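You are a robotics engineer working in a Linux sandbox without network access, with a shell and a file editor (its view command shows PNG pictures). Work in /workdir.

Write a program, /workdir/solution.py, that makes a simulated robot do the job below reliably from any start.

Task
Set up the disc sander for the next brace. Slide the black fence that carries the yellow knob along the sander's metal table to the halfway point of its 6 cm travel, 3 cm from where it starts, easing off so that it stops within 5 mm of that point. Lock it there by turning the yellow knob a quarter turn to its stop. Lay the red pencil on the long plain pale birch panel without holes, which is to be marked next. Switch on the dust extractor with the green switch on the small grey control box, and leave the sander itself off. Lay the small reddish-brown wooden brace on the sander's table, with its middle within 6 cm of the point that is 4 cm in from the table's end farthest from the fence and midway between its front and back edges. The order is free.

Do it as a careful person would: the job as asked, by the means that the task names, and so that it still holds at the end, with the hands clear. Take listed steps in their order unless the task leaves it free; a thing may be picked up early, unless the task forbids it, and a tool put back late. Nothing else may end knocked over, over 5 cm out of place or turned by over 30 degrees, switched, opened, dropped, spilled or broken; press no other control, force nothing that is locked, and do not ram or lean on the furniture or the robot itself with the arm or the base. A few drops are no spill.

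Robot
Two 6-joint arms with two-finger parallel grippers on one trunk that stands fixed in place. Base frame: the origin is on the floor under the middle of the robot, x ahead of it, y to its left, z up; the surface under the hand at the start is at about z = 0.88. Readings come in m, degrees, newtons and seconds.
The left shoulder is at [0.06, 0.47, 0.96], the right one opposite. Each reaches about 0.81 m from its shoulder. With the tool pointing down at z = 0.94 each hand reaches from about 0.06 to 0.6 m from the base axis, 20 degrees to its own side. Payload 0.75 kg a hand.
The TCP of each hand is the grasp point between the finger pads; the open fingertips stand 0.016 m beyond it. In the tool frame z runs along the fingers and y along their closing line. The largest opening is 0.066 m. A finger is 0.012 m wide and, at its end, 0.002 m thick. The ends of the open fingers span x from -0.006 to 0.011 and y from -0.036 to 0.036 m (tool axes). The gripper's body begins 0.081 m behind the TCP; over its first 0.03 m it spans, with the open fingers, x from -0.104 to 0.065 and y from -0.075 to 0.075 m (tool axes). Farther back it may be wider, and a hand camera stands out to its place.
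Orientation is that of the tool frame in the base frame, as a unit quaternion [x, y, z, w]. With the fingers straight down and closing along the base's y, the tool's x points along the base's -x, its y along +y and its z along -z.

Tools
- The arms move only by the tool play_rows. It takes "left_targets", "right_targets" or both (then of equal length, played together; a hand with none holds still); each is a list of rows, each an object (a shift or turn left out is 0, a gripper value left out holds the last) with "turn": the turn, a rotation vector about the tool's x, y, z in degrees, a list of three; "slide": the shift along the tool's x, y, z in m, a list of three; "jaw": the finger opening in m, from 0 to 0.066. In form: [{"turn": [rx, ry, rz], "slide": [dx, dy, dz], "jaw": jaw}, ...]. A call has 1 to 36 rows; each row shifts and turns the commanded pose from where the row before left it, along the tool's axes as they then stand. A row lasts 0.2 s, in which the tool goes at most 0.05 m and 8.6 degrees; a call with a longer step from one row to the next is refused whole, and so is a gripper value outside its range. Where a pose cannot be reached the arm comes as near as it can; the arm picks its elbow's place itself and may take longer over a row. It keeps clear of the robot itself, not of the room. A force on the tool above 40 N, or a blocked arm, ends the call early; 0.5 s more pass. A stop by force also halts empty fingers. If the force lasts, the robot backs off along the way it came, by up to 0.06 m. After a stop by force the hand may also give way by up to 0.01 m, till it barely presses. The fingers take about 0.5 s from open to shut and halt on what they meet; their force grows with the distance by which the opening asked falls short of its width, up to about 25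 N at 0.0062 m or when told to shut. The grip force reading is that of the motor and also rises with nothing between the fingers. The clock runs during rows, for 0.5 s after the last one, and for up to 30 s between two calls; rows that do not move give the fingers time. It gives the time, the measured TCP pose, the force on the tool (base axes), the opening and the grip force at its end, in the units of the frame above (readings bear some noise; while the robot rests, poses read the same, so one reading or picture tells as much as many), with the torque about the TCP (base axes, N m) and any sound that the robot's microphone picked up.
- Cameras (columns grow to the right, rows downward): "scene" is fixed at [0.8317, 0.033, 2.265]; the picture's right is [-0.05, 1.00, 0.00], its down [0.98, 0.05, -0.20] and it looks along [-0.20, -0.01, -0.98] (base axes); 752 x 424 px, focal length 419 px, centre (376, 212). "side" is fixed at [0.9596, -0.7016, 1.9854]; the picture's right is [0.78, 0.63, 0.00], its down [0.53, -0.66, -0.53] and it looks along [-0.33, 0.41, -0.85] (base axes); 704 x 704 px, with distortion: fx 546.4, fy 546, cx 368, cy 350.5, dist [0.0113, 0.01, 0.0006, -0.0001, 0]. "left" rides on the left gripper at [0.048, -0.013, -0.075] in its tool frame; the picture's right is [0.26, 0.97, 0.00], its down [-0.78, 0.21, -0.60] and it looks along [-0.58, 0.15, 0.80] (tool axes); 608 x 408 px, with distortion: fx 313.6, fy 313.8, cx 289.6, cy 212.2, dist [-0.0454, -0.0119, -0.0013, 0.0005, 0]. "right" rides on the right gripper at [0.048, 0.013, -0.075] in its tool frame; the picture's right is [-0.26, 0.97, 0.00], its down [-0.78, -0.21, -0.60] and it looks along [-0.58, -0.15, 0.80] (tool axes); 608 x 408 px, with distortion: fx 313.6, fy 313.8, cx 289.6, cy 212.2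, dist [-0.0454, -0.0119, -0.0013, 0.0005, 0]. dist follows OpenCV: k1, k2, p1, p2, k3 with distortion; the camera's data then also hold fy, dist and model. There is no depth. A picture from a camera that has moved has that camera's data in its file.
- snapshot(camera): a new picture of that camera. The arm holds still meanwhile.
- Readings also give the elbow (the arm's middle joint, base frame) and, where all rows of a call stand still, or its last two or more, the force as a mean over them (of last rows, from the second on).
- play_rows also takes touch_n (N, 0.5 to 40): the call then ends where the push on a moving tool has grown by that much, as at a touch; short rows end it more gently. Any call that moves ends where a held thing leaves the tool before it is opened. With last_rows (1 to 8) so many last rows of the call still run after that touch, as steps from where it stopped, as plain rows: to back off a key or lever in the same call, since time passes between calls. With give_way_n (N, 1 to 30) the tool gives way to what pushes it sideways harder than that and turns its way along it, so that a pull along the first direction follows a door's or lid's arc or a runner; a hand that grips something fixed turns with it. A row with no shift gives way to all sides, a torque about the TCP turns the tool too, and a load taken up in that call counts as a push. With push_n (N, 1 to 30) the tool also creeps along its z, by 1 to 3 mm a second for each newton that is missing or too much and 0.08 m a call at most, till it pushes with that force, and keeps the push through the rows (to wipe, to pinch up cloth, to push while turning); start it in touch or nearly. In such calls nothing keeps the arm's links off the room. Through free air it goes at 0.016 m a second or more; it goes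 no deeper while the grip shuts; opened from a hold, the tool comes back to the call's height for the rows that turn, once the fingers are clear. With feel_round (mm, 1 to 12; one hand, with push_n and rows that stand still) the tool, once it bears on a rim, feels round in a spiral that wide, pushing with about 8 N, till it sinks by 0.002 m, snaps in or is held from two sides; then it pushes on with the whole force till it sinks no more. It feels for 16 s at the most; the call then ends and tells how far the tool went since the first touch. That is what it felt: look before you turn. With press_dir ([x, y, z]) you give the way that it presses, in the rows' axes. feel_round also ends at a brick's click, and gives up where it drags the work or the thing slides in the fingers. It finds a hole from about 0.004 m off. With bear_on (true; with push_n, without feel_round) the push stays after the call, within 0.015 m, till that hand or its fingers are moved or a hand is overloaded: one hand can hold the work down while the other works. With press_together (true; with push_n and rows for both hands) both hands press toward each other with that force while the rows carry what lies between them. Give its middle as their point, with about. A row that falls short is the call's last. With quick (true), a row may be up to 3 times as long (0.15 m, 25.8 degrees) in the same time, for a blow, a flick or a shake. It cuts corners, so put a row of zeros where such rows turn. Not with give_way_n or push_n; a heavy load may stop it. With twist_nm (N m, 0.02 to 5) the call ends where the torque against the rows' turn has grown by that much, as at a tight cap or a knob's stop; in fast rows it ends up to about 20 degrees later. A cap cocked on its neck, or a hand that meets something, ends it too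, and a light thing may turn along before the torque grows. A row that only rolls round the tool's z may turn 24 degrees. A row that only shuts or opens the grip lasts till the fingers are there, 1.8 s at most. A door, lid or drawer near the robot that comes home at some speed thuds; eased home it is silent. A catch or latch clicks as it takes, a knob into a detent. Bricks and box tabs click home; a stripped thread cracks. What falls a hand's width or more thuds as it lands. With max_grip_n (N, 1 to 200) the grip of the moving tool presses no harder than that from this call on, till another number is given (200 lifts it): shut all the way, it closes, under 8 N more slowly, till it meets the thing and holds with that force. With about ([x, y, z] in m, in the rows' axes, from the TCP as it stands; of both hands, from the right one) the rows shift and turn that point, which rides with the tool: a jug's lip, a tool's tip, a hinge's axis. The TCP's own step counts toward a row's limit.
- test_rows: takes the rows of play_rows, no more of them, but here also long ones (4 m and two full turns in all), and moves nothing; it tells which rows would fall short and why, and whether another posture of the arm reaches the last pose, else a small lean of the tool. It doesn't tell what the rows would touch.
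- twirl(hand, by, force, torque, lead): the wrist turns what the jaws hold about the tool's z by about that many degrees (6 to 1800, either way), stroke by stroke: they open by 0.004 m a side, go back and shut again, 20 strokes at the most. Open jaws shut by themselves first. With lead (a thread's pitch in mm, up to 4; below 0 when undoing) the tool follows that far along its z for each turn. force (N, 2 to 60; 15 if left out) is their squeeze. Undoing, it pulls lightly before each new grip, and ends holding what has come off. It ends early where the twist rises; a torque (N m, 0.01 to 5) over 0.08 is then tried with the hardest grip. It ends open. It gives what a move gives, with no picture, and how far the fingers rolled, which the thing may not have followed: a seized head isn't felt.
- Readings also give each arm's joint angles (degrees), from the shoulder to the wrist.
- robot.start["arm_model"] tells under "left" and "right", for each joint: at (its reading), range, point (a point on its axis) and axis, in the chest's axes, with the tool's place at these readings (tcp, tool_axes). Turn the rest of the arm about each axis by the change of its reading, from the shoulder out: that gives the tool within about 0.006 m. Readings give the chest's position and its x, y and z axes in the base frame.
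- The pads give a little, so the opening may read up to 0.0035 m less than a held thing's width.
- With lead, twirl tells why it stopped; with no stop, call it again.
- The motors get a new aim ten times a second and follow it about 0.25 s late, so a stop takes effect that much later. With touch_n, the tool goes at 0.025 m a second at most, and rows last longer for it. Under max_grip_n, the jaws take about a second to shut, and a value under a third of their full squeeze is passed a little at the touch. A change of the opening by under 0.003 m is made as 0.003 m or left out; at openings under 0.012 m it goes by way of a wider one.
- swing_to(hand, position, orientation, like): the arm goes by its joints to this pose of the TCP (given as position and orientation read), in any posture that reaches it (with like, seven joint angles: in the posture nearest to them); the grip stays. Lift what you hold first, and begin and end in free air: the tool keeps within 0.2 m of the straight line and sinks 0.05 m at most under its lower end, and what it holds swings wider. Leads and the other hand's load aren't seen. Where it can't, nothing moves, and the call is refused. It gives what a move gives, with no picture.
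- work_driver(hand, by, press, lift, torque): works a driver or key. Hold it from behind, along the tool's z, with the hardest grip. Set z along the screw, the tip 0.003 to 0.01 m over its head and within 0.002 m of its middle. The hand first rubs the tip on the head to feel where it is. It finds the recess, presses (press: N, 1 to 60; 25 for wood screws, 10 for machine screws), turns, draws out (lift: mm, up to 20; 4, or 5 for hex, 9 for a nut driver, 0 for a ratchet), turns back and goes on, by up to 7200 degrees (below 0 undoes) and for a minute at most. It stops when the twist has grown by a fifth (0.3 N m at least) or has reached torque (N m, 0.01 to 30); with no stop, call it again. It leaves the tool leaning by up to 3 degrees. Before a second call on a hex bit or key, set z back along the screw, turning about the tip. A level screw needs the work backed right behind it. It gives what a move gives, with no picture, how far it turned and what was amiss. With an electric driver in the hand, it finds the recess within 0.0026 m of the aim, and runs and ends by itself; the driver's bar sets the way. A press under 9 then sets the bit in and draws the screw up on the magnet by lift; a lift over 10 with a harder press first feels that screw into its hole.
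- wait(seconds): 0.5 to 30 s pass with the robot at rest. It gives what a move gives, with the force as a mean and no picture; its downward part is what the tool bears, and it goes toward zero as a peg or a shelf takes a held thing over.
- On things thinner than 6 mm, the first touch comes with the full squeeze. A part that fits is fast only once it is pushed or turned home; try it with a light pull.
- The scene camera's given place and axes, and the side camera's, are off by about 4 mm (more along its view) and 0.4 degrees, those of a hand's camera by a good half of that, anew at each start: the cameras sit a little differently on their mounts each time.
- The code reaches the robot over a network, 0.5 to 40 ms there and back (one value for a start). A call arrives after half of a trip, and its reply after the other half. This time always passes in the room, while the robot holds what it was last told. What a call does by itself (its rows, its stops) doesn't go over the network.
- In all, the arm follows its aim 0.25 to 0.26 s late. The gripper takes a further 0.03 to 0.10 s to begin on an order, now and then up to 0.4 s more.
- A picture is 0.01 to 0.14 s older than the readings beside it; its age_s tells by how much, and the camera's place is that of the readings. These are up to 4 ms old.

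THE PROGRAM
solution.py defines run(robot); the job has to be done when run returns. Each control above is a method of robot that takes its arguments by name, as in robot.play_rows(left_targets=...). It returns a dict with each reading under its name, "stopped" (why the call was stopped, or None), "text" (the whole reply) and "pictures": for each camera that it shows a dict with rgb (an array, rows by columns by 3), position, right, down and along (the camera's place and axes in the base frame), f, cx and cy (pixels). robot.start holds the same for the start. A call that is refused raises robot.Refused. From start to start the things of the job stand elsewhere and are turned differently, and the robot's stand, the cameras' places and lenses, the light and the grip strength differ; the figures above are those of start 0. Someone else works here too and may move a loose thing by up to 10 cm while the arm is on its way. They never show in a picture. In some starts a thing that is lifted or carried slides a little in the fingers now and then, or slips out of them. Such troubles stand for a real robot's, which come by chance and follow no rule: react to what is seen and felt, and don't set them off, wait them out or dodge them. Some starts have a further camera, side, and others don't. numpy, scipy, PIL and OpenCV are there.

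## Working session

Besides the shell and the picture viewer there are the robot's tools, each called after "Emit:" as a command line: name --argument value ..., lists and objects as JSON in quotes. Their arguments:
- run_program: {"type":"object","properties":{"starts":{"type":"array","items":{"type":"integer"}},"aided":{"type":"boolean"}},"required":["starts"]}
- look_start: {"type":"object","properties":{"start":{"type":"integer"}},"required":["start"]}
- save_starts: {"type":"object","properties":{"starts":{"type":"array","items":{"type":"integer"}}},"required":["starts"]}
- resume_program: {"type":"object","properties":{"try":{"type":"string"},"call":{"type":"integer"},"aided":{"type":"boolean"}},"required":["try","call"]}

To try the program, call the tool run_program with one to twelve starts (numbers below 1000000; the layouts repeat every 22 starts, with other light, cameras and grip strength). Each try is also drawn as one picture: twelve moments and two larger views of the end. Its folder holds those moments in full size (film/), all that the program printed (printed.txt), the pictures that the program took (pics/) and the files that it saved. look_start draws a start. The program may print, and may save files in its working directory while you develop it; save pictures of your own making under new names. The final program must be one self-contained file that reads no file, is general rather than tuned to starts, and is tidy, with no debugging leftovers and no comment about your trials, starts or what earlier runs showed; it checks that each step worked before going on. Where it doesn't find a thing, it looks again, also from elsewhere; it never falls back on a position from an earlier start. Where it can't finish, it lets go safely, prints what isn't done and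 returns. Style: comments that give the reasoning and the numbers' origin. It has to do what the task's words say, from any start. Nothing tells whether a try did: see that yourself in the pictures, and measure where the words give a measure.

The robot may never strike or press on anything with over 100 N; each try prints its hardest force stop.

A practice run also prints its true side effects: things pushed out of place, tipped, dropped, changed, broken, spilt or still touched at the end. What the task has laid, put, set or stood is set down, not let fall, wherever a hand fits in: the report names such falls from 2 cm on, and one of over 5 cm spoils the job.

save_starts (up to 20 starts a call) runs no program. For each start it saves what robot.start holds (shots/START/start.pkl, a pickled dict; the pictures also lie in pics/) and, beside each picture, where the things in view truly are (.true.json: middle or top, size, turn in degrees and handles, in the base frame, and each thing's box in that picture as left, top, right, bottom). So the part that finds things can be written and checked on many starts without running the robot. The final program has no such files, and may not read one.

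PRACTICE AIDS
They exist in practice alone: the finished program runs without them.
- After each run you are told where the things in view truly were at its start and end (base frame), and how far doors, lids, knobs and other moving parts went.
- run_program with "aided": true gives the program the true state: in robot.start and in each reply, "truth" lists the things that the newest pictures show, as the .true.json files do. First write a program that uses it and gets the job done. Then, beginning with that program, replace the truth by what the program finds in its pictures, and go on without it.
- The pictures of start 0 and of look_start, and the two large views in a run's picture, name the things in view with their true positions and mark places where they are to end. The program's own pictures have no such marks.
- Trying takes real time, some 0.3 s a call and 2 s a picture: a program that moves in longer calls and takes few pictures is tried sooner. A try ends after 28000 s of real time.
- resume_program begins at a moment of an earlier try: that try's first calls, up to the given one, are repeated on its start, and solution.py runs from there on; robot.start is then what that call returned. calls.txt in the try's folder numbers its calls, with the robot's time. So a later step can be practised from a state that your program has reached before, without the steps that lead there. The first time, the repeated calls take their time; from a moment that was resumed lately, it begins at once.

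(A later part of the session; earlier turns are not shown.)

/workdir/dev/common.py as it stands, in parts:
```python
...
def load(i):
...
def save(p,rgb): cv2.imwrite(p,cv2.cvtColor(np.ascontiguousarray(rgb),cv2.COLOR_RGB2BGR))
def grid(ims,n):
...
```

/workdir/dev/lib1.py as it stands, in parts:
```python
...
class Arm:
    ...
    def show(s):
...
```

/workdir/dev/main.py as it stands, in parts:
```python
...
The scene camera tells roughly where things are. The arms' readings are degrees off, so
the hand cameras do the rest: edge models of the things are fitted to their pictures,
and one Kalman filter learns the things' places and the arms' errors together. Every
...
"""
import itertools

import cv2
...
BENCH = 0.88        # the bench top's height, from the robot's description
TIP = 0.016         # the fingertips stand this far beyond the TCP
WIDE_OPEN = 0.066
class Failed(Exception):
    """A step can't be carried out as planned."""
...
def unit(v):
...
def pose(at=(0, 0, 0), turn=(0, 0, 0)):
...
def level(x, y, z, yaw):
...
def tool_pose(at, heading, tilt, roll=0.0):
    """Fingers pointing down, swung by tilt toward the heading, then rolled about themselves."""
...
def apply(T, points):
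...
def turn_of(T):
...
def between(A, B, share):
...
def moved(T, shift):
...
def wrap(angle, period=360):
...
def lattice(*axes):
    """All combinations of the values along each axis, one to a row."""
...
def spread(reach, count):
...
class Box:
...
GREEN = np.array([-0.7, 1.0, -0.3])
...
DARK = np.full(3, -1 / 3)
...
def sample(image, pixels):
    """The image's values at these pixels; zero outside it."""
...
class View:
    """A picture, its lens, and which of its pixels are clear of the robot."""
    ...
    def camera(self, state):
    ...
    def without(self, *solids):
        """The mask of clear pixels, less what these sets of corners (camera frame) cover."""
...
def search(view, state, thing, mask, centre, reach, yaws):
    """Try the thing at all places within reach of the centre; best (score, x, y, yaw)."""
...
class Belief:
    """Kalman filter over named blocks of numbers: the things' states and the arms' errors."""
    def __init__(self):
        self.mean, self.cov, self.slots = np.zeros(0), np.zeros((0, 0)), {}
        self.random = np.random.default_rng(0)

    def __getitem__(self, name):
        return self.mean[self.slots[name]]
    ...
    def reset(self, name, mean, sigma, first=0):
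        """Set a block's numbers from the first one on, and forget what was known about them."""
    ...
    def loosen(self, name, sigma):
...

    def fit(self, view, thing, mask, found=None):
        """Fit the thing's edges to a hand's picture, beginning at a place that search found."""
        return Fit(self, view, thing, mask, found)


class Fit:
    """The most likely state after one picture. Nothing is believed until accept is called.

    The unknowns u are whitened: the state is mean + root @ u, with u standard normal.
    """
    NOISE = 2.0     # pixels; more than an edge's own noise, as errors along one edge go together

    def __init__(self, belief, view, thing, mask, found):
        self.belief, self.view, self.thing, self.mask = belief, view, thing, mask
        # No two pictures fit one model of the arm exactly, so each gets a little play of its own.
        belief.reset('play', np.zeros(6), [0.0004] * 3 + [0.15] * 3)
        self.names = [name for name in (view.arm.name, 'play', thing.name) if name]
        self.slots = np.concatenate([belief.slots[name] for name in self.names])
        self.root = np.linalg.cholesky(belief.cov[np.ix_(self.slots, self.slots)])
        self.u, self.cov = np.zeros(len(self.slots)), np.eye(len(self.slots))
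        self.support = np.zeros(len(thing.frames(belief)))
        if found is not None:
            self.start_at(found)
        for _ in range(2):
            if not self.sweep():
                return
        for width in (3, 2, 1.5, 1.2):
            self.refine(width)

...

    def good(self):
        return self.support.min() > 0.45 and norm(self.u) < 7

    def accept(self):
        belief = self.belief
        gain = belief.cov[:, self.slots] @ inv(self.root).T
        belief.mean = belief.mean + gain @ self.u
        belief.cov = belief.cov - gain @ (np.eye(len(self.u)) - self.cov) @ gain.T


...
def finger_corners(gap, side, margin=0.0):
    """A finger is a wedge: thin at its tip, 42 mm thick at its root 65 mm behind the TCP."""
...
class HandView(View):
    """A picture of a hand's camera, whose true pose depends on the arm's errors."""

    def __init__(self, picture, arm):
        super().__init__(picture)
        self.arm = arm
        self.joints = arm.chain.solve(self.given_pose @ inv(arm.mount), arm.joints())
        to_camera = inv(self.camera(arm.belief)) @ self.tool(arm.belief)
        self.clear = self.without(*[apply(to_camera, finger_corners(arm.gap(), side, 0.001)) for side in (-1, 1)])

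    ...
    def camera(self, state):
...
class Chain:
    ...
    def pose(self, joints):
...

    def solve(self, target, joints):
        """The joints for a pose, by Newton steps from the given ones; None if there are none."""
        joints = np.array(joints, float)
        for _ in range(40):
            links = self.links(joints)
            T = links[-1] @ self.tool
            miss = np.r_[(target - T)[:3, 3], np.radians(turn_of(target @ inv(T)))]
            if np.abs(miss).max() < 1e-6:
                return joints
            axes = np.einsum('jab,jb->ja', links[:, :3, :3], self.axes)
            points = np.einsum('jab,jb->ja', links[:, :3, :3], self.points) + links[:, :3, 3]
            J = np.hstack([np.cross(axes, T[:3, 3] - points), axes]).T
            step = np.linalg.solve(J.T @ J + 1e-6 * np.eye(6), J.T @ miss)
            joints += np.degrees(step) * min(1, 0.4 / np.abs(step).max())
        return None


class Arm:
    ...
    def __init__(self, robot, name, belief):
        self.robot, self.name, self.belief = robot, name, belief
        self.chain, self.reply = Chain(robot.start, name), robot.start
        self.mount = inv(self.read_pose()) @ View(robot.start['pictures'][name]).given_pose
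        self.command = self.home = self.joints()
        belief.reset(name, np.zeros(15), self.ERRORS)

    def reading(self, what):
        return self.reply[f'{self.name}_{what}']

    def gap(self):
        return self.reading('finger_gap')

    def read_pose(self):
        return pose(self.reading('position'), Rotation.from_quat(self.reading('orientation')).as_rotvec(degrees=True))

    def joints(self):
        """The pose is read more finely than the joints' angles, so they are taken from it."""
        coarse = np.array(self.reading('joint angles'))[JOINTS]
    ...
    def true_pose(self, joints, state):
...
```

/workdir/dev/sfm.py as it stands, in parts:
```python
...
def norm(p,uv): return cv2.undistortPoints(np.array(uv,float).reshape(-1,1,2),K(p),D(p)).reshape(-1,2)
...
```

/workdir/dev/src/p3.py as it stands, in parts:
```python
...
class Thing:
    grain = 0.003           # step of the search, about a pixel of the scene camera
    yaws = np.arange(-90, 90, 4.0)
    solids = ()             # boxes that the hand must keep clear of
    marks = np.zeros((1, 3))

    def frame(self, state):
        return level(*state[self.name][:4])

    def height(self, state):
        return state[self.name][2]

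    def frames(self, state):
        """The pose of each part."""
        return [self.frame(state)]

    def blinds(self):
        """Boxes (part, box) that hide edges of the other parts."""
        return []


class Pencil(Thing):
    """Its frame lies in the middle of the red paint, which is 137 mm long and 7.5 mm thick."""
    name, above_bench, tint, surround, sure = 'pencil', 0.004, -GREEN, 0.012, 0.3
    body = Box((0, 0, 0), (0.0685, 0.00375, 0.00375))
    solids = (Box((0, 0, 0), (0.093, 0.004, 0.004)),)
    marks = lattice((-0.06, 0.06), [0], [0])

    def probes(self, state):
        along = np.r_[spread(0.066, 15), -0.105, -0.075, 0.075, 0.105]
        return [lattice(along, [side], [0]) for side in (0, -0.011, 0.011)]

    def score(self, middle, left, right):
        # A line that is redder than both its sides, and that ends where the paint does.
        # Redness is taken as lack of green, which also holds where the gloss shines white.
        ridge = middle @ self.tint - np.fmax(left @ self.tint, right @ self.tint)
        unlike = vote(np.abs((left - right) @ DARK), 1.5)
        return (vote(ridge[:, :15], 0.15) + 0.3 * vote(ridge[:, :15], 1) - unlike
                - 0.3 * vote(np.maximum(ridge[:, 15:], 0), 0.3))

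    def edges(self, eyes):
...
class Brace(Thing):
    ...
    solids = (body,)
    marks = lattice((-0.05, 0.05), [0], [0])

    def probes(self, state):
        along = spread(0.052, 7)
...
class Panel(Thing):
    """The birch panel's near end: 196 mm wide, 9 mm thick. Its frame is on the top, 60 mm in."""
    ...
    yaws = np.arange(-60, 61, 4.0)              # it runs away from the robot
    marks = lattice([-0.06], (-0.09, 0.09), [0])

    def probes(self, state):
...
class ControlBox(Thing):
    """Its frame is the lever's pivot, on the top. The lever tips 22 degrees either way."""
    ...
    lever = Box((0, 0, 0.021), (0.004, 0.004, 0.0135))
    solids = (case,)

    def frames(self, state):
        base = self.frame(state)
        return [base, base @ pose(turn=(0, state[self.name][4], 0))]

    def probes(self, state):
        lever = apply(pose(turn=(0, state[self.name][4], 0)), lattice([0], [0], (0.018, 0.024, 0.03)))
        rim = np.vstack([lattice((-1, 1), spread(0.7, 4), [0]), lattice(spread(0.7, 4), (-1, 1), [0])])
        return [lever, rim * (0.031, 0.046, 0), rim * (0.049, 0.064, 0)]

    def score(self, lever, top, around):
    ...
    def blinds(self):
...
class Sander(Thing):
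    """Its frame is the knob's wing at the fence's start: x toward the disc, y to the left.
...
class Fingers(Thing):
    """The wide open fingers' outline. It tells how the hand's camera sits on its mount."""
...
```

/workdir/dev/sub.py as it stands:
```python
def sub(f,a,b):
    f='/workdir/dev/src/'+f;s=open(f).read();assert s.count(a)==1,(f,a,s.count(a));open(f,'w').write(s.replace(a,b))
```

View /workdir/pics/a.png

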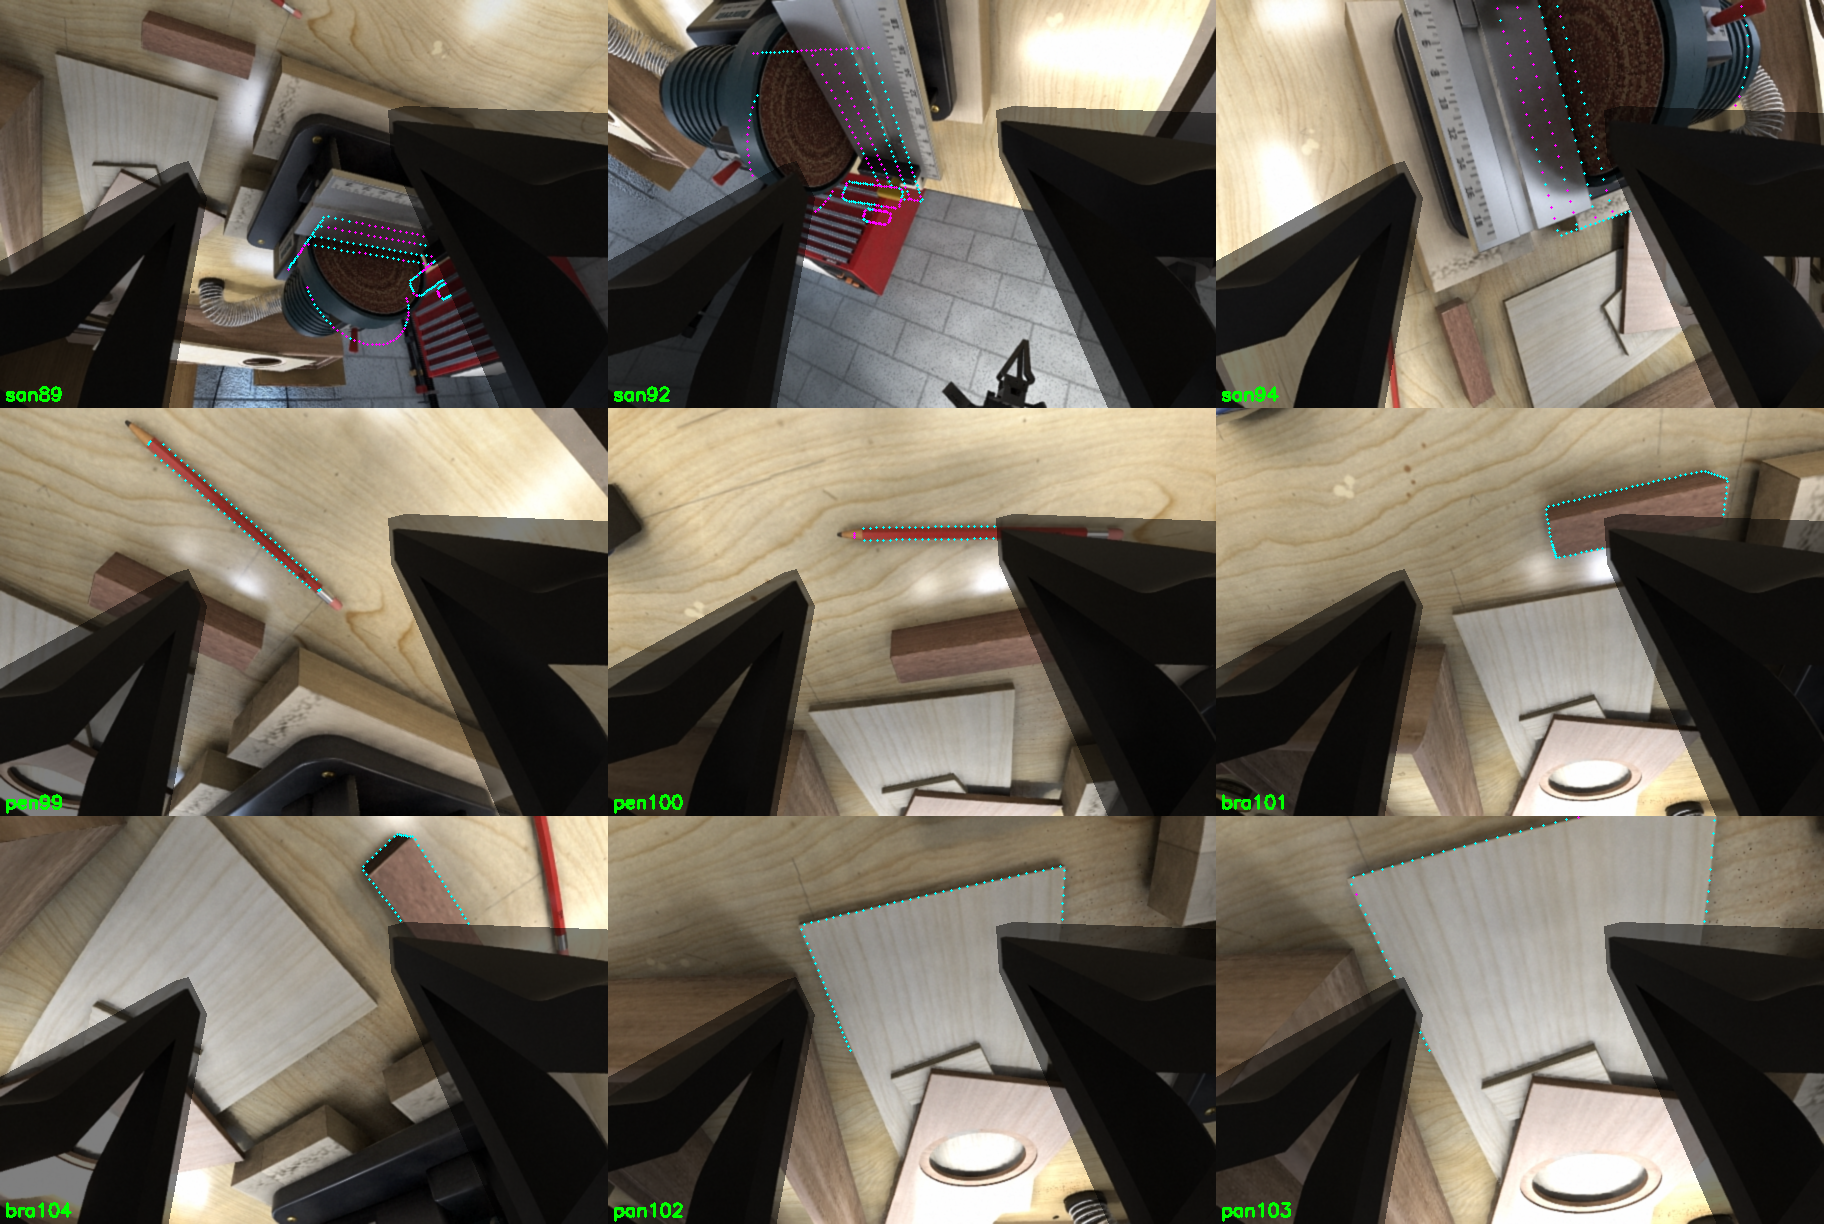

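```bash
cd /workdir/dev; python - <<'E'
from sub import sub
sub('p4.py','''    def fit(self, view, thing, mask, found=None):
        """Fit the thing's edges to a hand's picture, beginning at a place that search found."""
        return Fit(self, view, thing, mask, found)
''','''    def copy(self):
        other = copy.copy(self)
        other.mean, other.cov = self.mean.copy(), self.cov.copy()
        return other
''')
sub('p1.py','import itertools\n','import copy\nimport itertools\n')
sub('p4.py','''    """The most likely state after one picture. Nothing is believed until accept is called.
''','''    """The most likely state after one picture of a hand, given the belief before it.
''')
sub('p4.py','''    def __init__(self, belief, view, thing, mask, found):
        self.belief, self.view, self.thing, self.mask = belief, view, thing, mask
''','''    def __init__(self, belief, view, thing, mask, found=None):
        belief = belief.copy()
        self.belief, self.view, self.thing, self.mask = belief, view, thing, mask
''')
sub('p4.py','''    def good(self):
        return self.support.min() > 0.45 and norm(self.u) < 7

    def accept(self):
        belief = self.belief
        gain = belief.cov[:, self.slots] @ inv(self.root).T
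        belief.mean = belief.mean + gain @ self.u
        belief.cov = belief.cov - gain @ (np.eye(len(self.u)) - self.cov) @ gain.T
''','''    def quality(self):
        """Edges that are really there count for a fit, an unlikely state against it."""
        return 0.5 * (self.support.mean() + self.support.min()) - 0.003 * self.u @ self.u

    def update(self, belief):
        gain = self.belief.cov[:, self.slots] @ inv(self.root).T
        belief.mean = self.belief.mean + gain @ self.u
        belief.cov = self.belief.cov - gain @ (np.eye(len(self.u)) - self.cov) @ gain.T
        belief.reset('play', np.zeros(6), np.ones(6))
''')
sub('p4.py','''        self.random = np.random.default_rng(0)
''','''        self.random = np.random.default_rng(0)
        self.reset('play', np.zeros(6), np.ones(6))
''')
sub('p5.py','''        self.command = self.home = self.joints()
        belief.reset(name, np.zeros(15), self.ERRORS)
''','''        self.command = self.home = self.joints()
        self.way = np.ones(6)       # which way each joint last turned
        self.calibrate_mount()

    def calibrate_mount(self):
        """Begin with no knowledge of the errors but what the first picture of the fingers gives."""
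        self.belief.reset(self.name, np.zeros(15), self.ERRORS)
        view = HandView(self.robot.start['pictures'][self.name], self, WIDE_OPEN)
        fit = max((Fit(self.belief, view, Fingers(view), np.ones_like(view.clear)) for _ in range(3)), key=Fit.quality)
        if fit.quality() > 0.5:
            fit.update(self.belief)
        self.lens = HandView(self.robot.start['pictures'][self.name], self, WIDE_OPEN)
        self.open_view = cv2.GaussianBlur(self.lens.clear, (0, 0), 12, borderType=cv2.BORDER_CONSTANT)
''')
sub('p5.py','''    def __init__(self, picture, arm):''','''    def __init__(self, picture, arm, gap):''')
sub('p5.py','''        self.joints = arm.chain.solve(self.given_pose @ inv(arm.mount), arm.joints())
''','''        tool = self.given_pose @ inv(arm.mount)
        self.joints = arm.chain.solve(tool, arm.chain.guess(tool))
''')
sub('p5.py','finger_corners(arm.gap(), side, 0.001)','finger_corners(gap, side, 0.001)')
sub('p5.py','''    def solve(self, target, joints):''','''    def guess(self, target):
        """The resting posture, with the waist and the roll turned toward a pose."""
        joints = self.rest.copy()
        x, y, _ = apply(target, self.wrist) - self.shoulder
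        joints[0] = np.degrees(np.arctan2(y, x)) * self.axes[0, 2]
        R = inv(self.pose(joints)) @ target
        roll = np.degrees(np.arctan2(R[1, 0] - R[0, 1], R[0, 0] + R[1, 1]))
        joints[5] += roll * (self.axes[5] @ self.tool[:3, 2])
        return joints

    def solve(self, target, joints):''')
E
cat >> src/p5.py <<'E'
E
python - <<'E'
f='/workdir/dev/src/p5.py';s=open(f).read().rstrip('\n')+'''

    def reach(self, target, near=None, spare=0.01):
        """The joints that truly put the tool there; None unless that leaves some reach to spare."""
        chain, error = self.chain, self.belief[self.name]
        target = moved(target, -error[6:9])
        if norm(apply(target, chain.wrist) - chain.shoulder) > chain.span - spare:
            return None
        joints = chain.solve(target, chain.guess(target) if near is None else near + error[:6])
        if joints is None:
            return None
        joints -= error[:6]
        margin = 2 + 300 * spare
        inside = (joints > chain.range[:, 0] + margin) & (joints < chain.range[:, 1] - margin)
        # With a nearly straight wrist the forearm would spin round for the least move.
        return joints if inside.all() and joints[4] > 15 else None

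    def sight(self, tool, points):
        """From 0 to 1, how well the camera would see these points from a pose, jaws wide open."""
        pixels = self.lens.pixels(apply(inv(tool @ self.mount @ pose(self.belief[self.name][9:12])), points))
        return sample(self.open_view, pixels).mean()

    def snapshot(self):
        return HandView(self.robot.snapshot(camera=self.name)['pictures'][self.name], self, self.gap())

    def trail(self, joints, way):
        """How far a joint stays behind its command, through friction, when turning this way.

        Measured on free moves, and taken a little short so as never to overshoot. Lifting,
        the shoulder trails by far the most, in proportion to the lever of the arm's weight.
        """
        trail = np.array([0.12, 0.2, 0.24, 0.28, 0.32, 0.24]) * way
        if way[1] < 0:
            trail[1] = -2.9 * norm((self.chain.pose(joints)[:3, 3] - self.chain.shoulder)[:2])
        return trail

    def send(self, commands, jaw=None, **options):
        """Play joint commands as rows, cut to a row's limits of 0.05 m and 8.6 degrees."""
        rows, last = [], self.chain.pose(self.command)
        for target in map(self.chain.pose, commands):
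            step = inv(last) @ target
            count = int(max(norm(step[:3, 3]) / 0.045, norm(turn_of(step)) / 8)) + 1
            for left in range(count, 0, -1):
                step = inv(last) @ between(last, target, 1 / left)
                rows.append({'slide': step[:3, 3].tolist(), 'turn': turn_of(step).tolist()})
                last = last @ step
        if jaw is not None:
            rows[0]['jaw'] = float(jaw)
        for first in range(0, len(rows), 36):
            self.reply = self.robot.play_rows(**{f'{self.name}_targets': rows[first:first + 36]}, **options)
            if self.reply['stopped']:
                self.command = self.joints()        # a stop sets the command to where the arm is
                raise Failed(f"the {self.name} arm was stopped: {self.reply['stopped']}")
        self.command = commands[-1]

    def follow(self, path, jaw=None, **options):
        """Go through these joint angles, one to a row, leading each joint by what it trails."""
        commands, last = [], self.joints()
        # The errors change with the posture, so the farther the arm goes the less they are known.
        distance = norm((self.chain.pose(path[-1]) - self.chain.pose(last))[:3, 3])
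        self.belief.loosen(self.name, np.sqrt(distance) * np.r_[[0.3] * 6, [0.002] * 3, [0] * 6])
        for joints in path:
            turning = np.abs(joints - last) > 0.05
            self.way = np.where(turning, np.sign(joints - last), self.way)
            last = np.where(turning, joints, last)
            commands.append(joints + self.trail(joints, self.way))
        self.send(commands, jaw, **options)

    def settle(self, goal, within=0.0008, most=3.0, tries=5):
        """Make up for what the joints still lack, pulling no joint more than `most` past its goal."""
        for _ in range(tries):
            now = self.joints()
            miss = inv(self.chain.pose(goal)) @ self.chain.pose(now)
            if norm(miss[:3, 3]) < within and norm(turn_of(miss)) < 1:
                return True
            lack = goal - now
            off = np.abs(lack) > 0.03
            self.way = np.where(off, np.sign(lack), self.way)
            lead = self.way * np.maximum(self.way * (self.command - now), self.way * self.trail(goal, self.way))
            limit = most + np.abs(self.trail(goal, self.way))
            self.send([np.where(off, goal + np.clip(lead, -limit, limit), self.command)])
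        return False

    def line(self, target, step):
        """Joint angles along the straight way to a pose, easing in and out."""
        start, joints, path = self.tool(), self.joints(), []
        count = int(max(norm((target - start)[:3, 3]), 0.003 * norm(turn_of(inv(start) @ target))) / step) + 2
        for share in eased(count):
            joints = self.reach(between(start, target, share), joints, spare=0.001)
            if joints is None:
                raise Failed(f'the {self.name} arm cannot go straight there')
            path.append(joints)
        return path

    def move(self, target, step=0.015, jaw=None, within=0.0008, **options):
        """Move straight, by about `step` a row; with within, go on until the tool is that near."""
        path = self.line(target, step)
        self.follow(path, jaw, **options)
        if within:
            self.settle(path[-1], within)

    def swing(self, goal, step=0.03, jaw=None):
        """Turn all joints evenly to the goal."""
        now = self.joints()
        length = norm((self.chain.pose(goal) - self.chain.pose(now))[:3, 3])
        count = int(max(length, 0.005 * np.abs(goal - now).max()) / step) + 2
        self.follow([now + share * (goal - now) for share in eased(count)], jaw)

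    def grip(self, width):
        self.send([self.command], width)
        return self.gap()


def eased(count):
    """Shares of the way, in count steps that start and end slowly."""
    share = np.arange(1, count + 1) / count
    return share - 0.8 * np.sin(2 * np.pi * share) / (2 * np.pi)


'''
open(f,'w').write(s)
E
cat > src/p6.py <<'E'
# --------------------------------------------------------------------------- the workshop

# Points on the gripper's body (its extent is the description's) and on the wrist behind it.
BODY = np.vstack([lattice(np.linspace(-0.104, 0.065, 8), spread(0.075, 7), (-0.081, -0.125)),
                  lattice((-0.035, 0.035), (-0.035, 0.035), (-0.16, -0.2, -0.24))])


def finger_points(gap):
    corners = np.stack([finger_corners(gap, side).reshape(2, 4, 3) for side in (-1, 1)], 1)
    return np.vstack([(corners[0] + share * (corners[1] - corners[0])).reshape(-1, 3)
                      for share in np.linspace(0, 1, 6)])


class Workshop:
    """The arms, what is known about the things, and the means to look and to get about."""
    CLUTTER_TOP = BENCH + 0.11      # a single picture gives no heights; taken as a hand high
    CELL = 0.005

    def __init__(self, robot):
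        self.robot, self.belief = robot, Belief()
        self.arms = [Arm(robot, name, self.belief) for name in ('left', 'right')]
        self.sander, self.box, self.panel = Sander(), ControlBox(), Panel()
        self.brace, self.pencil = Brace(), Pencil()
        self.things = (self.sander, self.box, self.panel, self.brace, self.pencil)
        # The part of the bench that lies before the robot and within its reach.
        self.middle, self.extent = np.array([0.3, 0.0]), 0.7
        for thing in self.things:
            self.belief.reset(thing.name, *thing.first_state())
        self.located = set()
        self.clutter = None

    def frame(self, thing):
        return thing.frame(self.belief)

    def height_under(self, place):
        """The top of what a loose thing would lie on here: the panel, or else the bench."""
        if self.panel in self.located:
            x, y, _ = apply(inv(self.frame(self.panel)), [*place, 0])
            if -0.06 < x < 0.54 and abs(y) < 0.098:
                return self.panel.height(self.belief)
        return BENCH

    def put(self, belief, thing, x, y, yaw, floor=None):
        """Note a thing as found by its colours: within 12 mm and 5 degrees, the cameras' error."""
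        if floor is None:
            floor = self.height_under((x, y)) if thing.loose else BENCH
        belief.reset(thing.name, (x, y, floor + thing.above_bench, yaw), (0.012, 0.012, 0.001, 5))

    def mask_for(self, view, thing):
        """The pixels in which the thing may be: the sander hides what is lower than its table."""
        if thing is self.sander or self.sander not in self.located or thing.height(self.belief) > BENCH + 0.1:
            return view.clear
        to_camera = inv(view.camera(self.belief)) @ self.frame(self.sander)
        return view.without(*[apply(to_camera, box.corners()) for box in self.sander.solids[:3]])

    # ----- looking

    def overview(self, things, picture=None):
        """Look for things in the scene camera's picture, and note what else stands on the bench."""
        view = View(picture or self.robot.snapshot(camera='scene')['pictures']['scene'])
        for thing in things:
            self.put(self.belief, thing, *self.belief[thing.name][[0, 1, 3]], BENCH)
            score, *place = search(view, self.belief, thing, self.mask_for(view, thing), self.middle, self.extent, thing.yaws)
            self.located.discard(thing)
            if score > thing.sure:
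                self.put(self.belief, thing, *place)
                self.located.add(thing)
        axis = np.arange(-self.extent, self.extent, self.CELL)
        cells = lattice(self.middle[0] + axis, self.middle[1] + axis, [BENCH])
        pixels = view.pixels(apply(inv(view.given_pose), cells))
        mask = view.without(*[apply(inv(view.given_pose) @ self.frame(thing), Box(box.centre, box.half + 0.012).corners())
                              for thing in self.located for box in thing.solids])
        seen, dark = sample(mask, pixels) > 0.99, sample(view.log, pixels) @ DARK
        # Whatever has under half the brightness of the bare bench; shadows on it are lighter.
        clutter = seen & (dark > np.percentile(dark[seen], 20) + 0.75)
        clutter = cv2.morphologyEx(clutter.reshape(len(axis), -1).astype(np.uint8), cv2.MORPH_OPEN, np.ones((3, 3)))
        self.clutter = self.CELL * cv2.distanceTransform(1 - clutter, cv2.DIST_L2, 5)

    def look(self, arm, thing, reach=0.08, view=None):
        """Measure the thing in a picture of this hand. A loose one may have been moved by `reach`."""
        view, belief = view or arm.snapshot(), self.belief
        mask = self.mask_for(view, thing)
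        x, y, z, yaw = belief[thing.name][:4]
        yaws = thing.yaws if thing.loose or thing not in self.located else yaw + spread(12, 7)
        _, *place = search(view, belief, thing, mask, np.array([x, y]), reach, yaws)
        place[2] = yaw + wrap(place[2] - yaw, 180)
        found = level(place[0], place[1], z, place[2])
        fits = [Fit(belief, view, thing, mask, start) for start in (None, found, found)]
        best = max(fits, key=Fit.quality)
        if thing.loose or thing not in self.located:
            anew = belief.copy()
            self.put(anew, thing, *place, z - thing.above_bench if z > BENCH + 0.1 else None)
            fit = Fit(anew, view, thing, mask, found)
            if fit.quality() > best.quality() + 0.06:
                best = fit
        if best.quality() < 0.6:        # true matches reach 0.7 to 0.9, chance ones about 0.5
            return False
        best.update(belief)
        self.located.add(thing)
        return True

    def viewpoints(self, arm, thing, near, backs):
        """Joint angles from which the thing shows, best first; all are close to the pose `near`."""
        points, options = thing.key_points(self.belief), []
        for back, shift, tip, side in itertools.product(backs, (0, 0.03, 0.06), (0, -15, 15, -30), (0, -0.03, 0.03)):
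            tool = near @ pose(turn=(0, tip, 0)) @ pose((shift, side, -back))
            cost = 3 * (1 - arm.sight(tool, points)) + 2 * (shift + abs(side) + abs(back - backs[0])) + abs(tip) / 150
            options.append((cost, tool))
        found = 0
        for _, tool in sorted(options, key=lambda option: option[0]):
            joints = arm.reach(tool, spare=0.005)
            if joints is not None and self.room(tool, WIDE_OPEN) > 0.02:
                yield joints
                found += 1
                if found > 20:
                    return

    def inspect(self, arm, thing, near, backs=(0.08, 0.11, 0.14), reach=0.08):
        """Go and measure the thing; where one picture doesn't do, try from two other places."""
        for joints in itertools.islice(self.viewpoints(arm, thing, near, backs), 0, None, 8):
            self.travel(arm, joints, WIDE_OPEN)
            if self.look(arm, thing, reach):
                return True
        return False

    def sweep(self, thing):
        """Last resort: each hand looks down on the bench from several places."""
        for arm in sorted(self.arms, key=lambda arm: norm(arm.chain.shoulder[:2] - self.belief[thing.name][:2])):
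            inward = -np.sign(arm.chain.shoulder[1])
            for heading, radius in itertools.product((30, 0, 60), (0.25, 0.38)):
                way = level(*arm.chain.shoulder[:2], 0, inward * heading)
                tool = way @ tool_pose((radius, 0, BENCH + 0.28), 0, 0)
                joints = arm.reach(tool)
                if joints is None or self.room(tool, WIDE_OPEN) < 0.02:
                    continue
                self.travel(arm, joints, WIDE_OPEN)
                self.located.discard(thing)
                self.put(self.belief, thing, *apply(way, (radius + 0.1, 0, 0))[:2], 0, BENCH)
                if self.look(arm, thing, 0.3):
                    return
            self.park(arm)
        self.located.discard(thing)
        raise Failed(f'the {thing.name} is nowhere to be seen')

    def find(self, thing):
        """Make sure that there is a place to go to: from the scene camera, or else from the hands'."""
        if thing not in self.located:
            for arm in self.arms:
                self.park(arm)
            self.overview([thing])
        if thing not in self.located:
            self.sweep(thing)

    # ----- getting about

    def room(self, tool, gap, but=None, load=None):
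        """The least distance from the hand to anything. `but` is the thing the fingers are after."""
        fingers, body = apply(tool, finger_points(gap)), apply(tool, BODY)
        if load is not None:
            body = np.vstack([body, apply(tool, load)])
        points = np.vstack([fingers, body])
        least = (points if but is None else body)[:, 2].min() - BENCH
        for thing in self.located:
            frames = thing.frames(self.belief)
            for part, box in [(0, box) for box in thing.solids] + thing.blinds():
                least = min(least, box.distance(apply(inv(frames[part]), body if thing is but else points)).min())
        cells = (points[:, :2] - self.middle + self.extent) / self.CELL
        cells = np.clip(np.rint(cells).astype(int), 0, len(self.clutter) - 1)
        beside, above = self.clutter[cells[:, 0], cells[:, 1]], points[:, 2] - self.CLUTTER_TOP
        return min(least, np.where(beside > 0, np.hypot(beside, np.maximum(above, 0)), above).min())

    def travel(self, arm, goal, jaw=None, load=None):
        """Go to these joint angles: directly where that is clear, else by way of higher places."""
        start, gap = arm.joints(), max(arm.gap(), jaw or 0)

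        def room_at(joints):
            return self.room(arm.true_pose(joints, self.belief), gap, load=load)

        def raised(joints, rise):
            # Up, and in toward the shoulder as far as the reach demands.
            tool = arm.true_pose(joints, self.belief)
            inward = unit((arm.chain.shoulder - tool[:3, 3]) * (1, 1, 0))
            options = (arm.reach(moved(tool, back * inward + (0, 0, rise)), joints) for back in np.arange(0, 0.2, 0.02))
            return next((joints for joints in options if joints is not None), None)

        def tucked(joints):
            return np.r_[joints[0], arm.home[1:5], joints[5]]

        # An end of the way may itself be close to something; the way need be no better than that.
        wanted = min(0.03, 0.8 * room_at(start), 0.8 * room_at(goal))
        outs = [None] + [raised(start, rise) for rise in (0.05, 0.12)] + [tucked(start)]
        ins = [None] + [raised(goal, rise) for rise in (0.05, 0.12)] + [tucked(goal)]
        best = (-np.inf, None)
        for i, k in sorted(itertools.product(range(4), repeat=2), key=sum):
            stops = [joints for joints in (start, outs[i], ins[k], goal) if joints is not None]
            least = min(room_at(a + share * (b - a)) for a, b in zip(stops, stops[1:]) for share in np.linspace(0, 1, 12))
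            if least > best[0]:
                best = (least, stops)
            if least >= wanted:
                break
        for joints in best[1][1:]:
            arm.swing(joints, 0.03 if load is None else 0.02, jaw)

    def park(self, arm):
        if np.abs(arm.joints() - arm.home).max() > 5:
            self.travel(arm, arm.home, WIDE_OPEN)

    def back_off(self, arm, distance=0.05):
        arm.move(arm.tool() @ pose((0, 0, -distance)), 0.01, within=None)


E
cat > src/p7.py <<'E'
# ------------------------------------------------------------------------------- the job

class Job(Workshop):
    TRAVEL = 0.030          # half of the fence's 6 cm
    QUARTER = 90

    # ----- fence and knob

    def knob_grip(self, stance, travel, turn):
        """The pose that holds the wing by its flat sides, with the tool's axis through its middle.

        The knob is too far for a hand from straight above. A leaning hand turns it by
        rolling alone, the wing pivoting between the pads as in a universal joint.
        """
        heading, tilt, first_roll = stance
        sander = self.frame(self.sander)
        wing = sander @ level(0, -travel, 0, -turn)
        tool = tool_pose(wing[:3, 3], heading, tilt)
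        x, y, _ = tool[:3, :3].T @ wing[:3, 0]
        # The roll grows with the turn; of its two solutions, take the one that goes on from the first.
        roll = first_roll + turn + wrap(np.degrees(np.arctan2(y, x)) - first_roll - turn, 180)
        # The tips go 7 mm past the wing's middle, which keeps them off the fence below.
        return tool @ pose(turn=(0, 0, roll)) @ pose((0, 0, 0.007 - TIP))

    def knob_stance(self):
        """The arm and the way to lean that reach the knob most nearly upright."""
        knob = self.frame(self.sander)[:3, 3]
        for tilt, arm in itertools.product(range(10, 60, 2), self.arms):
            x, y, _ = knob - arm.chain.shoulder
            heading = np.degrees(np.arctan2(y, x))
            # The camera is to be on the near side, where it sees the table, halfway through the turn.
            first_roll = wrap(heading - self.belief[self.sander.name][3] + 45, 180) - 45
            stance = (heading, tilt, first_roll)
            grips = [self.knob_grip(stance, travel, turn) for travel, turn in ((0, 0), (self.TRAVEL, 0), (self.TRAVEL, 105))]
            if all(arm.reach(grip, spare=0.014) is not None for grip in grips):
                return arm, stance
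        raise Failed('the knob is out of reach')

    def take_knob(self, arm, stance):
        def grip():
            return self.knob_grip(stance, *self.belief[self.sander.name][4:])

        self.travel(arm, self.need(arm, grip() @ pose((0, 0, -0.04))), WIDE_OPEN)
        self.look(arm, self.sander)
        arm.move(grip() @ pose((0, 0, -0.025)), jaw=0.026)
        arm.move(grip(), 0.006)
        # The wing is 8 mm thick; leaning pads stand up to 15 mm apart on it.
        if not 0.003 < arm.grip(0) < 0.02:
            raise Failed('the fingers missed the knob')

    def leave_knob(self, arm, stance):
        arm.grip(0.024)
        self.back_off(arm, 0.04)

    def measure_knob(self, arm, stance, backs=(0.06, 0.09, 0.12)):
        if not self.inspect(arm, self.sander, self.knob_grip(stance, *self.belief[self.sander.name][4:]), backs):
            self.located.discard(self.sander)
            raise Failed('the sander does not show clearly')
        return self.belief[self.sander.name][4:]

    def slide_fence(self, arm, stance):
        travel, turn = self.belief[self.sander.name][4:]
        self.take_knob(arm, stance)
        start = arm.tool()
        along = -self.frame(self.sander)[:3, 1]
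        try:
            arm.move(moved(start, (self.TRAVEL - travel) * along), 0.002)
        finally:
            travel += (arm.tool() - start)[:3, 3] @ along
            self.belief.reset(self.sander.name, (travel, turn), (0.003, 6), first=4)
        self.leave_knob(arm, stance)

    def turn_knob(self, arm, stance, to):
        """Turn the knob to either of its stops, and 12 degrees on for the give in wrist and pads."""
        travel, turn = self.belief[self.sander.name][4:]
        self.take_knob(arm, stance)
        self.belief.reset(self.sander.name, (travel, (turn + to) / 2), (0.003, 45), first=4)
        held = arm.command.copy()
        start, end = (self.need(arm, self.knob_grip(stance, travel, angle))[5] for angle in (turn, to))
        end += 12 * np.sign(end - start)
        arm.send([held + (0, 0, 0, 0, 0, share * (end - start)) for share in eased(int(abs(end - start) / 4) + 2)])
        self.belief.reset(self.sander.name, (travel, to), (0.003, 20), first=4)
        self.leave_knob(arm, stance)

    def set_fence(self):
        self.find(self.sander)
        arm, stance = self.knob_stance()
        # Seen from afar and from two sides, the sander gives away this arm's errors.
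        for turn, backs in ((45, (0.15, 0.18, 0.12)), (90, (0.09, 0.12))):
            self.inspect(arm, self.sander, self.knob_grip(stance, 0, turn), backs)
        arm, stance = self.knob_stance()
        for _ in range(8):
            travel, turn = self.measure_knob(arm, stance)
            miss, locked = abs(travel - self.TRAVEL), turn > self.QUARTER - 4
            # Of the 5 mm allowed, 1.5 mm are kept for the error of measuring, and 1 mm for locking.
            if locked and miss < 0.0035:
                return
            if miss < 0.0025:
                self.turn_knob(arm, stance, self.QUARTER)
            elif turn > 20:
                self.turn_knob(arm, stance, 0)
            else:
                self.slide_fence(arm, stance)
        raise Failed('the fence does not stay at its mark, or the knob does not reach its stop')

    # ----- extractor switch

    def lever_grip(self, tilt, lean):
        """The pose that pinches the lever's head from left and right, so it can pivot in the pads."""
        head = apply(self.frame(self.box) @ pose(turn=(0, lean, 0)), (0, 0, 0.027))
        return tool_pose(head, self.belief[self.box.name][3], tilt) @ pose((-0.004, 0, 0.008 - TIP))

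    def lever_stance(self):
        for tilt, arm in itertools.product(range(10, 60, 2), self.arms):
            if arm.reach(self.lever_grip(tilt, self.box.OFF), spare=0.02) is not None:
                return arm, tilt
        raise Failed('the switch is out of reach')

    def switch_on(self):
        self.find(self.box)
        arm, tilt = self.lever_stance()
        for _ in range(4):
            # From straight ahead the lever's lean hardly shows, so it is also seen from the side.
            views = [self.inspect(arm, self.box, self.lever_grip(tilt, 0) @ pose(turn=(0, 0, roll))) for roll in (70, 0)]
            if not any(views):
                self.located.discard(self.box)
                raise Failed('the control box does not show clearly')
            lean = self.belief[self.box.name][4]
            if lean < self.box.ON + 8:
                return
            arm, tilt = self.lever_stance()
            self.travel(arm, self.need(arm, self.lever_grip(tilt, lean) @ pose((0, 0, -0.04))), WIDE_OPEN)
            self.look(arm, self.box)
            arm.move(self.lever_grip(tilt, lean) @ pose((0, 0, -0.025)), jaw=0.03)
            arm.move(self.lever_grip(tilt, lean), 0.006)
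            if arm.grip(0) > 0.003:
                self.belief.reset(self.box.name, [0], [22], first=4)
                path = [self.need(arm, self.lever_grip(tilt, lean + share * (self.box.ON - lean))) for share in eased(10)]
                arm.follow(path)
                arm.settle(path[-1], 0.002)
                self.belief.reset(self.box.name, [self.box.ON], [22], first=4)
            arm.grip(0.03)
            self.back_off(arm)
        raise Failed('the lever does not stay on')

    def need(self, arm, tool):
        joints = arm.reach(tool, spare=0.002)
        if joints is None:
            raise Failed(f'the {arm.name} arm cannot reach')
        return joints


def run(robot):
    job = Job(robot)
    job.overview(job.things, robot.start['pictures']['scene'])
    job.set_fence()
    job.switch_on()
    for arm in job.arms:
        job.park(arm)
E
python - <<'E'
import sys;sys.path.insert(0,'/workdir/dev')
from sub import sub
sub('p3.py','''    marks = np.zeros((1, 3))

''','''    marks = np.zeros((1, 3))
    loose = False

    def first_state(self):
        """Its state and the state's deviation before it has been seen."""
        return (0, 0, BENCH + self.above_bench, 0), (1, 1, 0.001, 90)

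    def key_points(self, state):
        """What a picture of it should show."""
        return apply(self.frame(state), self.body.corners())

''')
sub('p3.py','''    marks = lattice((-0.06, 0.06), [0], [0])
''','''    marks = lattice((-0.06, 0.06), [0], [0])
    loose = True
''')
sub('p3.py','''    marks = lattice((-0.05, 0.05), [0], [0])
''','''    marks = lattice((-0.05, 0.05), [0], [0])
    loose = True
''')
sub('p3.py',"'pencil', 0.004, -GREEN, 0.012, 0.3","'pencil', 0.004, -GREEN, 0.012, 0.1")
sub('p3.py','''    marks = lattice([-0.06], (-0.09, 0.09), [0])
''','''    body = Box((0, 0, -0.0045), (0.06, 0.098, 0.0045))
    marks = lattice([-0.06], (-0.09, 0.09), [0])
''')
sub('p3.py','''    solids = (case,)

''','''    solids = (case,)

    def first_state(self):
        mean, sigma = super().first_state()
        return (*mean, self.OFF), (*sigma, 3)

    def key_points(self, state):
        base, lever = self.frames(state)
        return np.vstack([apply(base, self.case.corners()[1::2]), apply(lever, self.lever.corners())])

''')
sub('p3.py','''    def frames(self, state):
        base, (travel, turn)''','''    def first_state(self):
        # The fence's travel is counted from where it is found, so it starts at nought for sure.
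        mean, sigma = super().first_state()
        return (*mean, 0, 0), (*sigma, 0.0002, 2)

    def key_points(self, state):
        base, fence, knob = self.frames(state)
        return np.vstack([apply(base, self.table.corners()[1::2]), apply(fence, self.fence.corners()[1::2]),
                          apply(knob, self.wing.corners())])

    def frames(self, state):
        base, (travel, turn)''')
E
cat > tail.py <<'E'


# ======== development only ========
import pickle, traceback
np.set_printoptions(suppress=True, linewidth=220, precision=2)
DEV = dict(log=[], n=0, verbose=True)
_look, _send, _Fit_init, _snap = Workshop.look, Arm.send, Fit.__init__, Arm.snapshot
def _fit_init(self, *a, **k):
    _Fit_init(self, *a, **k); DEV.setdefault('fits', []).append(self)
Fit.__init__ = _fit_init
def _snapshot(self):
    o = self.robot.snapshot(camera=self.name); DEV['truth'] = o.get('truth'); DEV['pic'] = o['pictures'][self.name]
    return HandView(o['pictures'][self.name], self, self.gap())
Arm.snapshot = _snapshot
def look(self, arm, thing, reach=0.08, view=None):
    DEV['fits'] = []; view = view or arm.snapshot(); before = self.belief.copy()
    ok = _look(self, arm, thing, reach, view)
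    f = max(DEV['fits'], key=Fit.quality); v = self.belief[thing.name]; DEV['n'] += 1
    tr = ''
    for t in DEV.get('truth') or []:
        if (thing.name, t['name']) in (('sander', 'sander fence'), ('sander', 'fence lock'), ('control box', 'extractor switch')): tr += f" true {t['now']}"
        if thing.loose and thing.name in t['name']: tr += f" true {t['centre']} {t.get('yaw')}"
    rel = inv(view.tool(self.belief)) @ thing.frames(self.belief)[-1]; rel0 = inv(view.tool(before)) @ thing.frames(before)[-1]
    extra = v[3:].copy()
    if thing.name == 'sander': extra[1] *= 1000
    print(f"#{DEV['n']} {arm.name[0]} {thing.name[:3]} {'ok' if ok else 'NO'} q", np.array([x.quality() for x in DEV['fits']]), 'sup', f.support, f'u {norm(f.u):.1f}',
          (v[:3] * 1e3).round(1), extra.round(1), 'd', ((rel - rel0)[:3, 3] * 1e3).round(1), tr)
    im = view.rgb.astype(np.uint8).copy()
    if hasattr(f, 'hits') and len(f.hits) == len(f.pixels):
        for p, h in zip(f.pixels, f.hits): cv2.circle(im, tuple(map(int, np.round(p))), 1, (0, 255, 255) if h > .5 else (255, 0, 255), -1)
    cv2.putText(im, f"{DEV['n']} {thing.name} {f.quality():.2f}", (5, 400), 0, .6, (0, 255, 0), 2)
    cv2.imwrite(f"fit_{DEV['n']:03d}.jpg", im[..., ::-1])
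    DEV['log'].append(dict(n=DEV['n'], arm=arm.name, thing=thing.name, reach=reach, pic=DEV['pic'], gap=arm.gap(), mean=before.mean, cov=before.cov, slots=before.slots, located=[t.name for t in self.located]))
    return ok
Workshop.look = look
def send(self, commands, jaw=None, **options):
    import inspect
    try: _send(self, commands, jaw, **options)
    finally:
        r = self.reply; names = [f.function for f in inspect.stack()[1:5] if f.function not in ('follow',)]
        sound = [l for l in r['text'].split('\n') if 'sound' in l.lower() or 'hear' in l.lower()]
        if DEV['verbose'] or r['stopped'] or sound:
            print(f"   {r['clock']:.1f} {self.name[0]} {'<'.join(names[:2])} n{len(commands)} at", (self.tool()[:3, 3] * 1e3).round(1), 'lag', (self.joints() - commands[-1]).round(1), 'F', np.round(self.reading('force')), 'gap', self.gap(), r['stopped'] or '', *sound)
        if r['stopped']: print(r['text'][:600])
Arm.send = send
_run = run
def run(robot):
    try: _run(robot)
    except Exception: traceback.print_exc(); print(traceback.format_exc())
    finally: pickle.dump(dict(start=dict(robot.start), log=DEV['log']), open('log.pkl', 'wb'))
E
./build.sh tail.py
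cat > t_plan.py <<'E'
import sys,time,types
from main import *
from common import *
np.set_printoptions(suppress=True,linewidth=200,precision=2)
ims=[]
for i in map(int,sys.argv[1:]):
    s,T=load(i);t0=time.time();job=Job(types.SimpleNamespace(start=s));job.overview(job.things,s['pictures']['scene'])
    arm,st=job.knob_stance();a2,t2=job.lever_stance()
    print(i,[t.name for t in job.located],arm.name,np.round(st),a2.name,t2,time.time()-t0)
    for tr,tu in((0,0),(.03,0),(.03,45),(.03,90),(.03,105)):
        g=job.knob_grip(st,tr,tu);job.belief.reset('sander',(tr,tu),(1,1),4)
        f=job.sander.frames(job.belief)
        print('  ',arm.reach(g),round(job.room(g,.026,job.sander),3),round(job.room(g@pose((0,0,-.04)),.066),3),[round(job.sander.fence.distance(apply(inv(f[1])@g,finger_points(w))).min(),4) for w in(.012,.026)],[round(arm.sight(arm.true_pose(q,job.belief),job.sander.key_points(job.belief)),2) for q in job.viewpoints(arm,job.sander,g,(.06,.09,.12))][::8])
    ims.append(np.dstack([np.clip(job.clutter*5000,0,255).astype(np.uint8)]*3))
save('/workdir/pics/a.png',grid(ims,4))
E
python t_plan.py 0 9 20 7
```

```text
0 ['control box', 'pencil', 'panel', 'brace', 'sander'] left [-46.  38. -49.] left 14 3.7839245796203613
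   [45.6  25.66 52.85  0.04 63.53 55.58] 0.066 0.035 [np.float64(0.0023), np.float64(0.0003)] [np.float32(0.93), np.float32(0.92), np.float32(0.93)]
   [47.85 32.86 40.73 -1.45 68.47 57.9 ] 0.052 0.035 [np.float64(0.0023), np.float64(0.0003)] [np.float32(0.93), np.float32(0.93), np.float32(0.92)]
   [47.85 32.88 40.69 -1.48 68.51  7.42] 0.053 0.034 [np.float64(0.0038), np.float64(0.0047)] [np.float32(1.0), np.float32(1.0), np.float32(1.0)]
   [ 47.85  32.89  40.67  -1.53  68.51 -45.46] 0.052 0.035 [np.float64(0.0021), np.float64(0.0007)] [np.float32(1.0), np.float32(0.96), np.float32(1.0)]
   [ 47.85  32.89  40.66  -1.53  68.5  -59.66] 0.052 0.036 [np.float64(0.0035), np.float64(0.0026)] [np.float32(0.99), np.float32(0.98), np.float32(1.0)]
9 ['panel', 'pencil', 'control box', 'brace', 'sander'] right [42. 24. 39.] left 34 4.010713815689087
   [41.93 29.68 40.92  0.04 85.42 41.23] 0.032 0.036 [np.float64(0.004), np.float64(0.005)] [np.float32(0.94), np.float32(0.87), np.float32(0.87)]
   [39.04 23.93 50.45  1.22 81.67 38.42] 0.032 0.036 [np.float64(0.004), np.float64(0.005)] [np.float32(0.93), np.float32(0.91), np.float32(0.87)]
   [39.03 23.91 50.49  1.24 81.62 81.39] 0.017 0.039 [np.float64(0.0057), np.float64(0.0029)] [np.float32(0.91), np.float32(0.96), np.float32(0.94)]
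   [ 39.02  23.87  50.56   1.24  81.56 123.35] 0.026 0.034 [np.float64(0.0064), np.float64(0.0041)] [np.float32(0.98), np.float32(1.0), np.float32(0.95)]
   [ 39.03  23.86  50.59   1.23  81.54 138.35] 0.037 0.033 [np.float64(0.0069), np.float64(0.0051)] [np.float32(1.0), np.float32(0.97), np.float32(0.86)]
20 ['pencil', 'control box', 'brace', 'sander', 'panel'] left [-41.  30. -43.] left 10 4.842445611953735
   [41.21 24.52 51.47  0.05 74.04 47.33] 0.061 0.035 [np.float64(0.0031), np.float64(0.0029)] [np.float32(0.93), np.float32(0.94), np.float32(0.94)]
   [43.76 31.17 40.37 -1.26 78.52 49.8 ] 0.051 0.035 [np.float64(0.0031), np.float64(0.0029)] [np.float32(0.93), np.float32(0.92), np.float32(0.93)]
   [43.76 31.19 40.33 -1.29 78.56  0.43] 0.051 0.035 [np.float64(0.0045), np.float64(0.0044)] [np.float32(1.0), np.float32(0.94), np.float32(1.0)]
   [ 43.77  31.19  40.33  -1.33  78.54 -48.37] 0.05 0.036 [np.float64(0.0038), np.float64(0.0022)] [np.float32(1.0), np.float32(0.99), np.float32(1.0)]
   [ 43.77  31.19  40.34  -1.34  78.53 -62.58] 0.05 0.035 [np.float64(0.0054), np.float64(0.0033)] [np.float32(0.99), np.float32(1.0), np.float32(0.98)]
7 ['brace', 'sander', 'panel', 'pencil', 'control box'] right [  48.   36. -132.] left 16 5.211865663528442
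   [  48.17   32.97   39.68   -0.04   71.33 -126.38] 0.036 0.037 [np.float64(0.0056), np.float64(0.0043)] [np.float32(0.87), np.float32(0.87), np.float32(0.88)]
   [  45.75   25.98   51.47    1.51   66.56 -128.96] 0.036 0.037 [np.float64(0.0056), np.float64(0.0043)] [np.float32(0.93), np.float32(0.92), np.float32(0.93)]
   [ 45.75  25.99  51.44   1.49  66.6  -90.41] 0.045 0.038 [np.float64(0.0053), np.float64(0.0012)] [np.float32(0.87), np.float32(0.94), np.float32(0.87)]
   [ 45.75  26.01  51.41   1.51  66.65 -50.96] 0.028 0.035 [np.float64(0.0025), np.float64(0.0011)] [np.float32(0.87), np.float32(0.86), np.float32(0.87)]
   [ 45.75  26.02  51.4    1.52  66.66 -35.14] 0.032 0.034 [np.float64(0.0022), np.float64(0.0)] [np.float32(0.87), np.float32(0.87), np.float32(0.88)]
```

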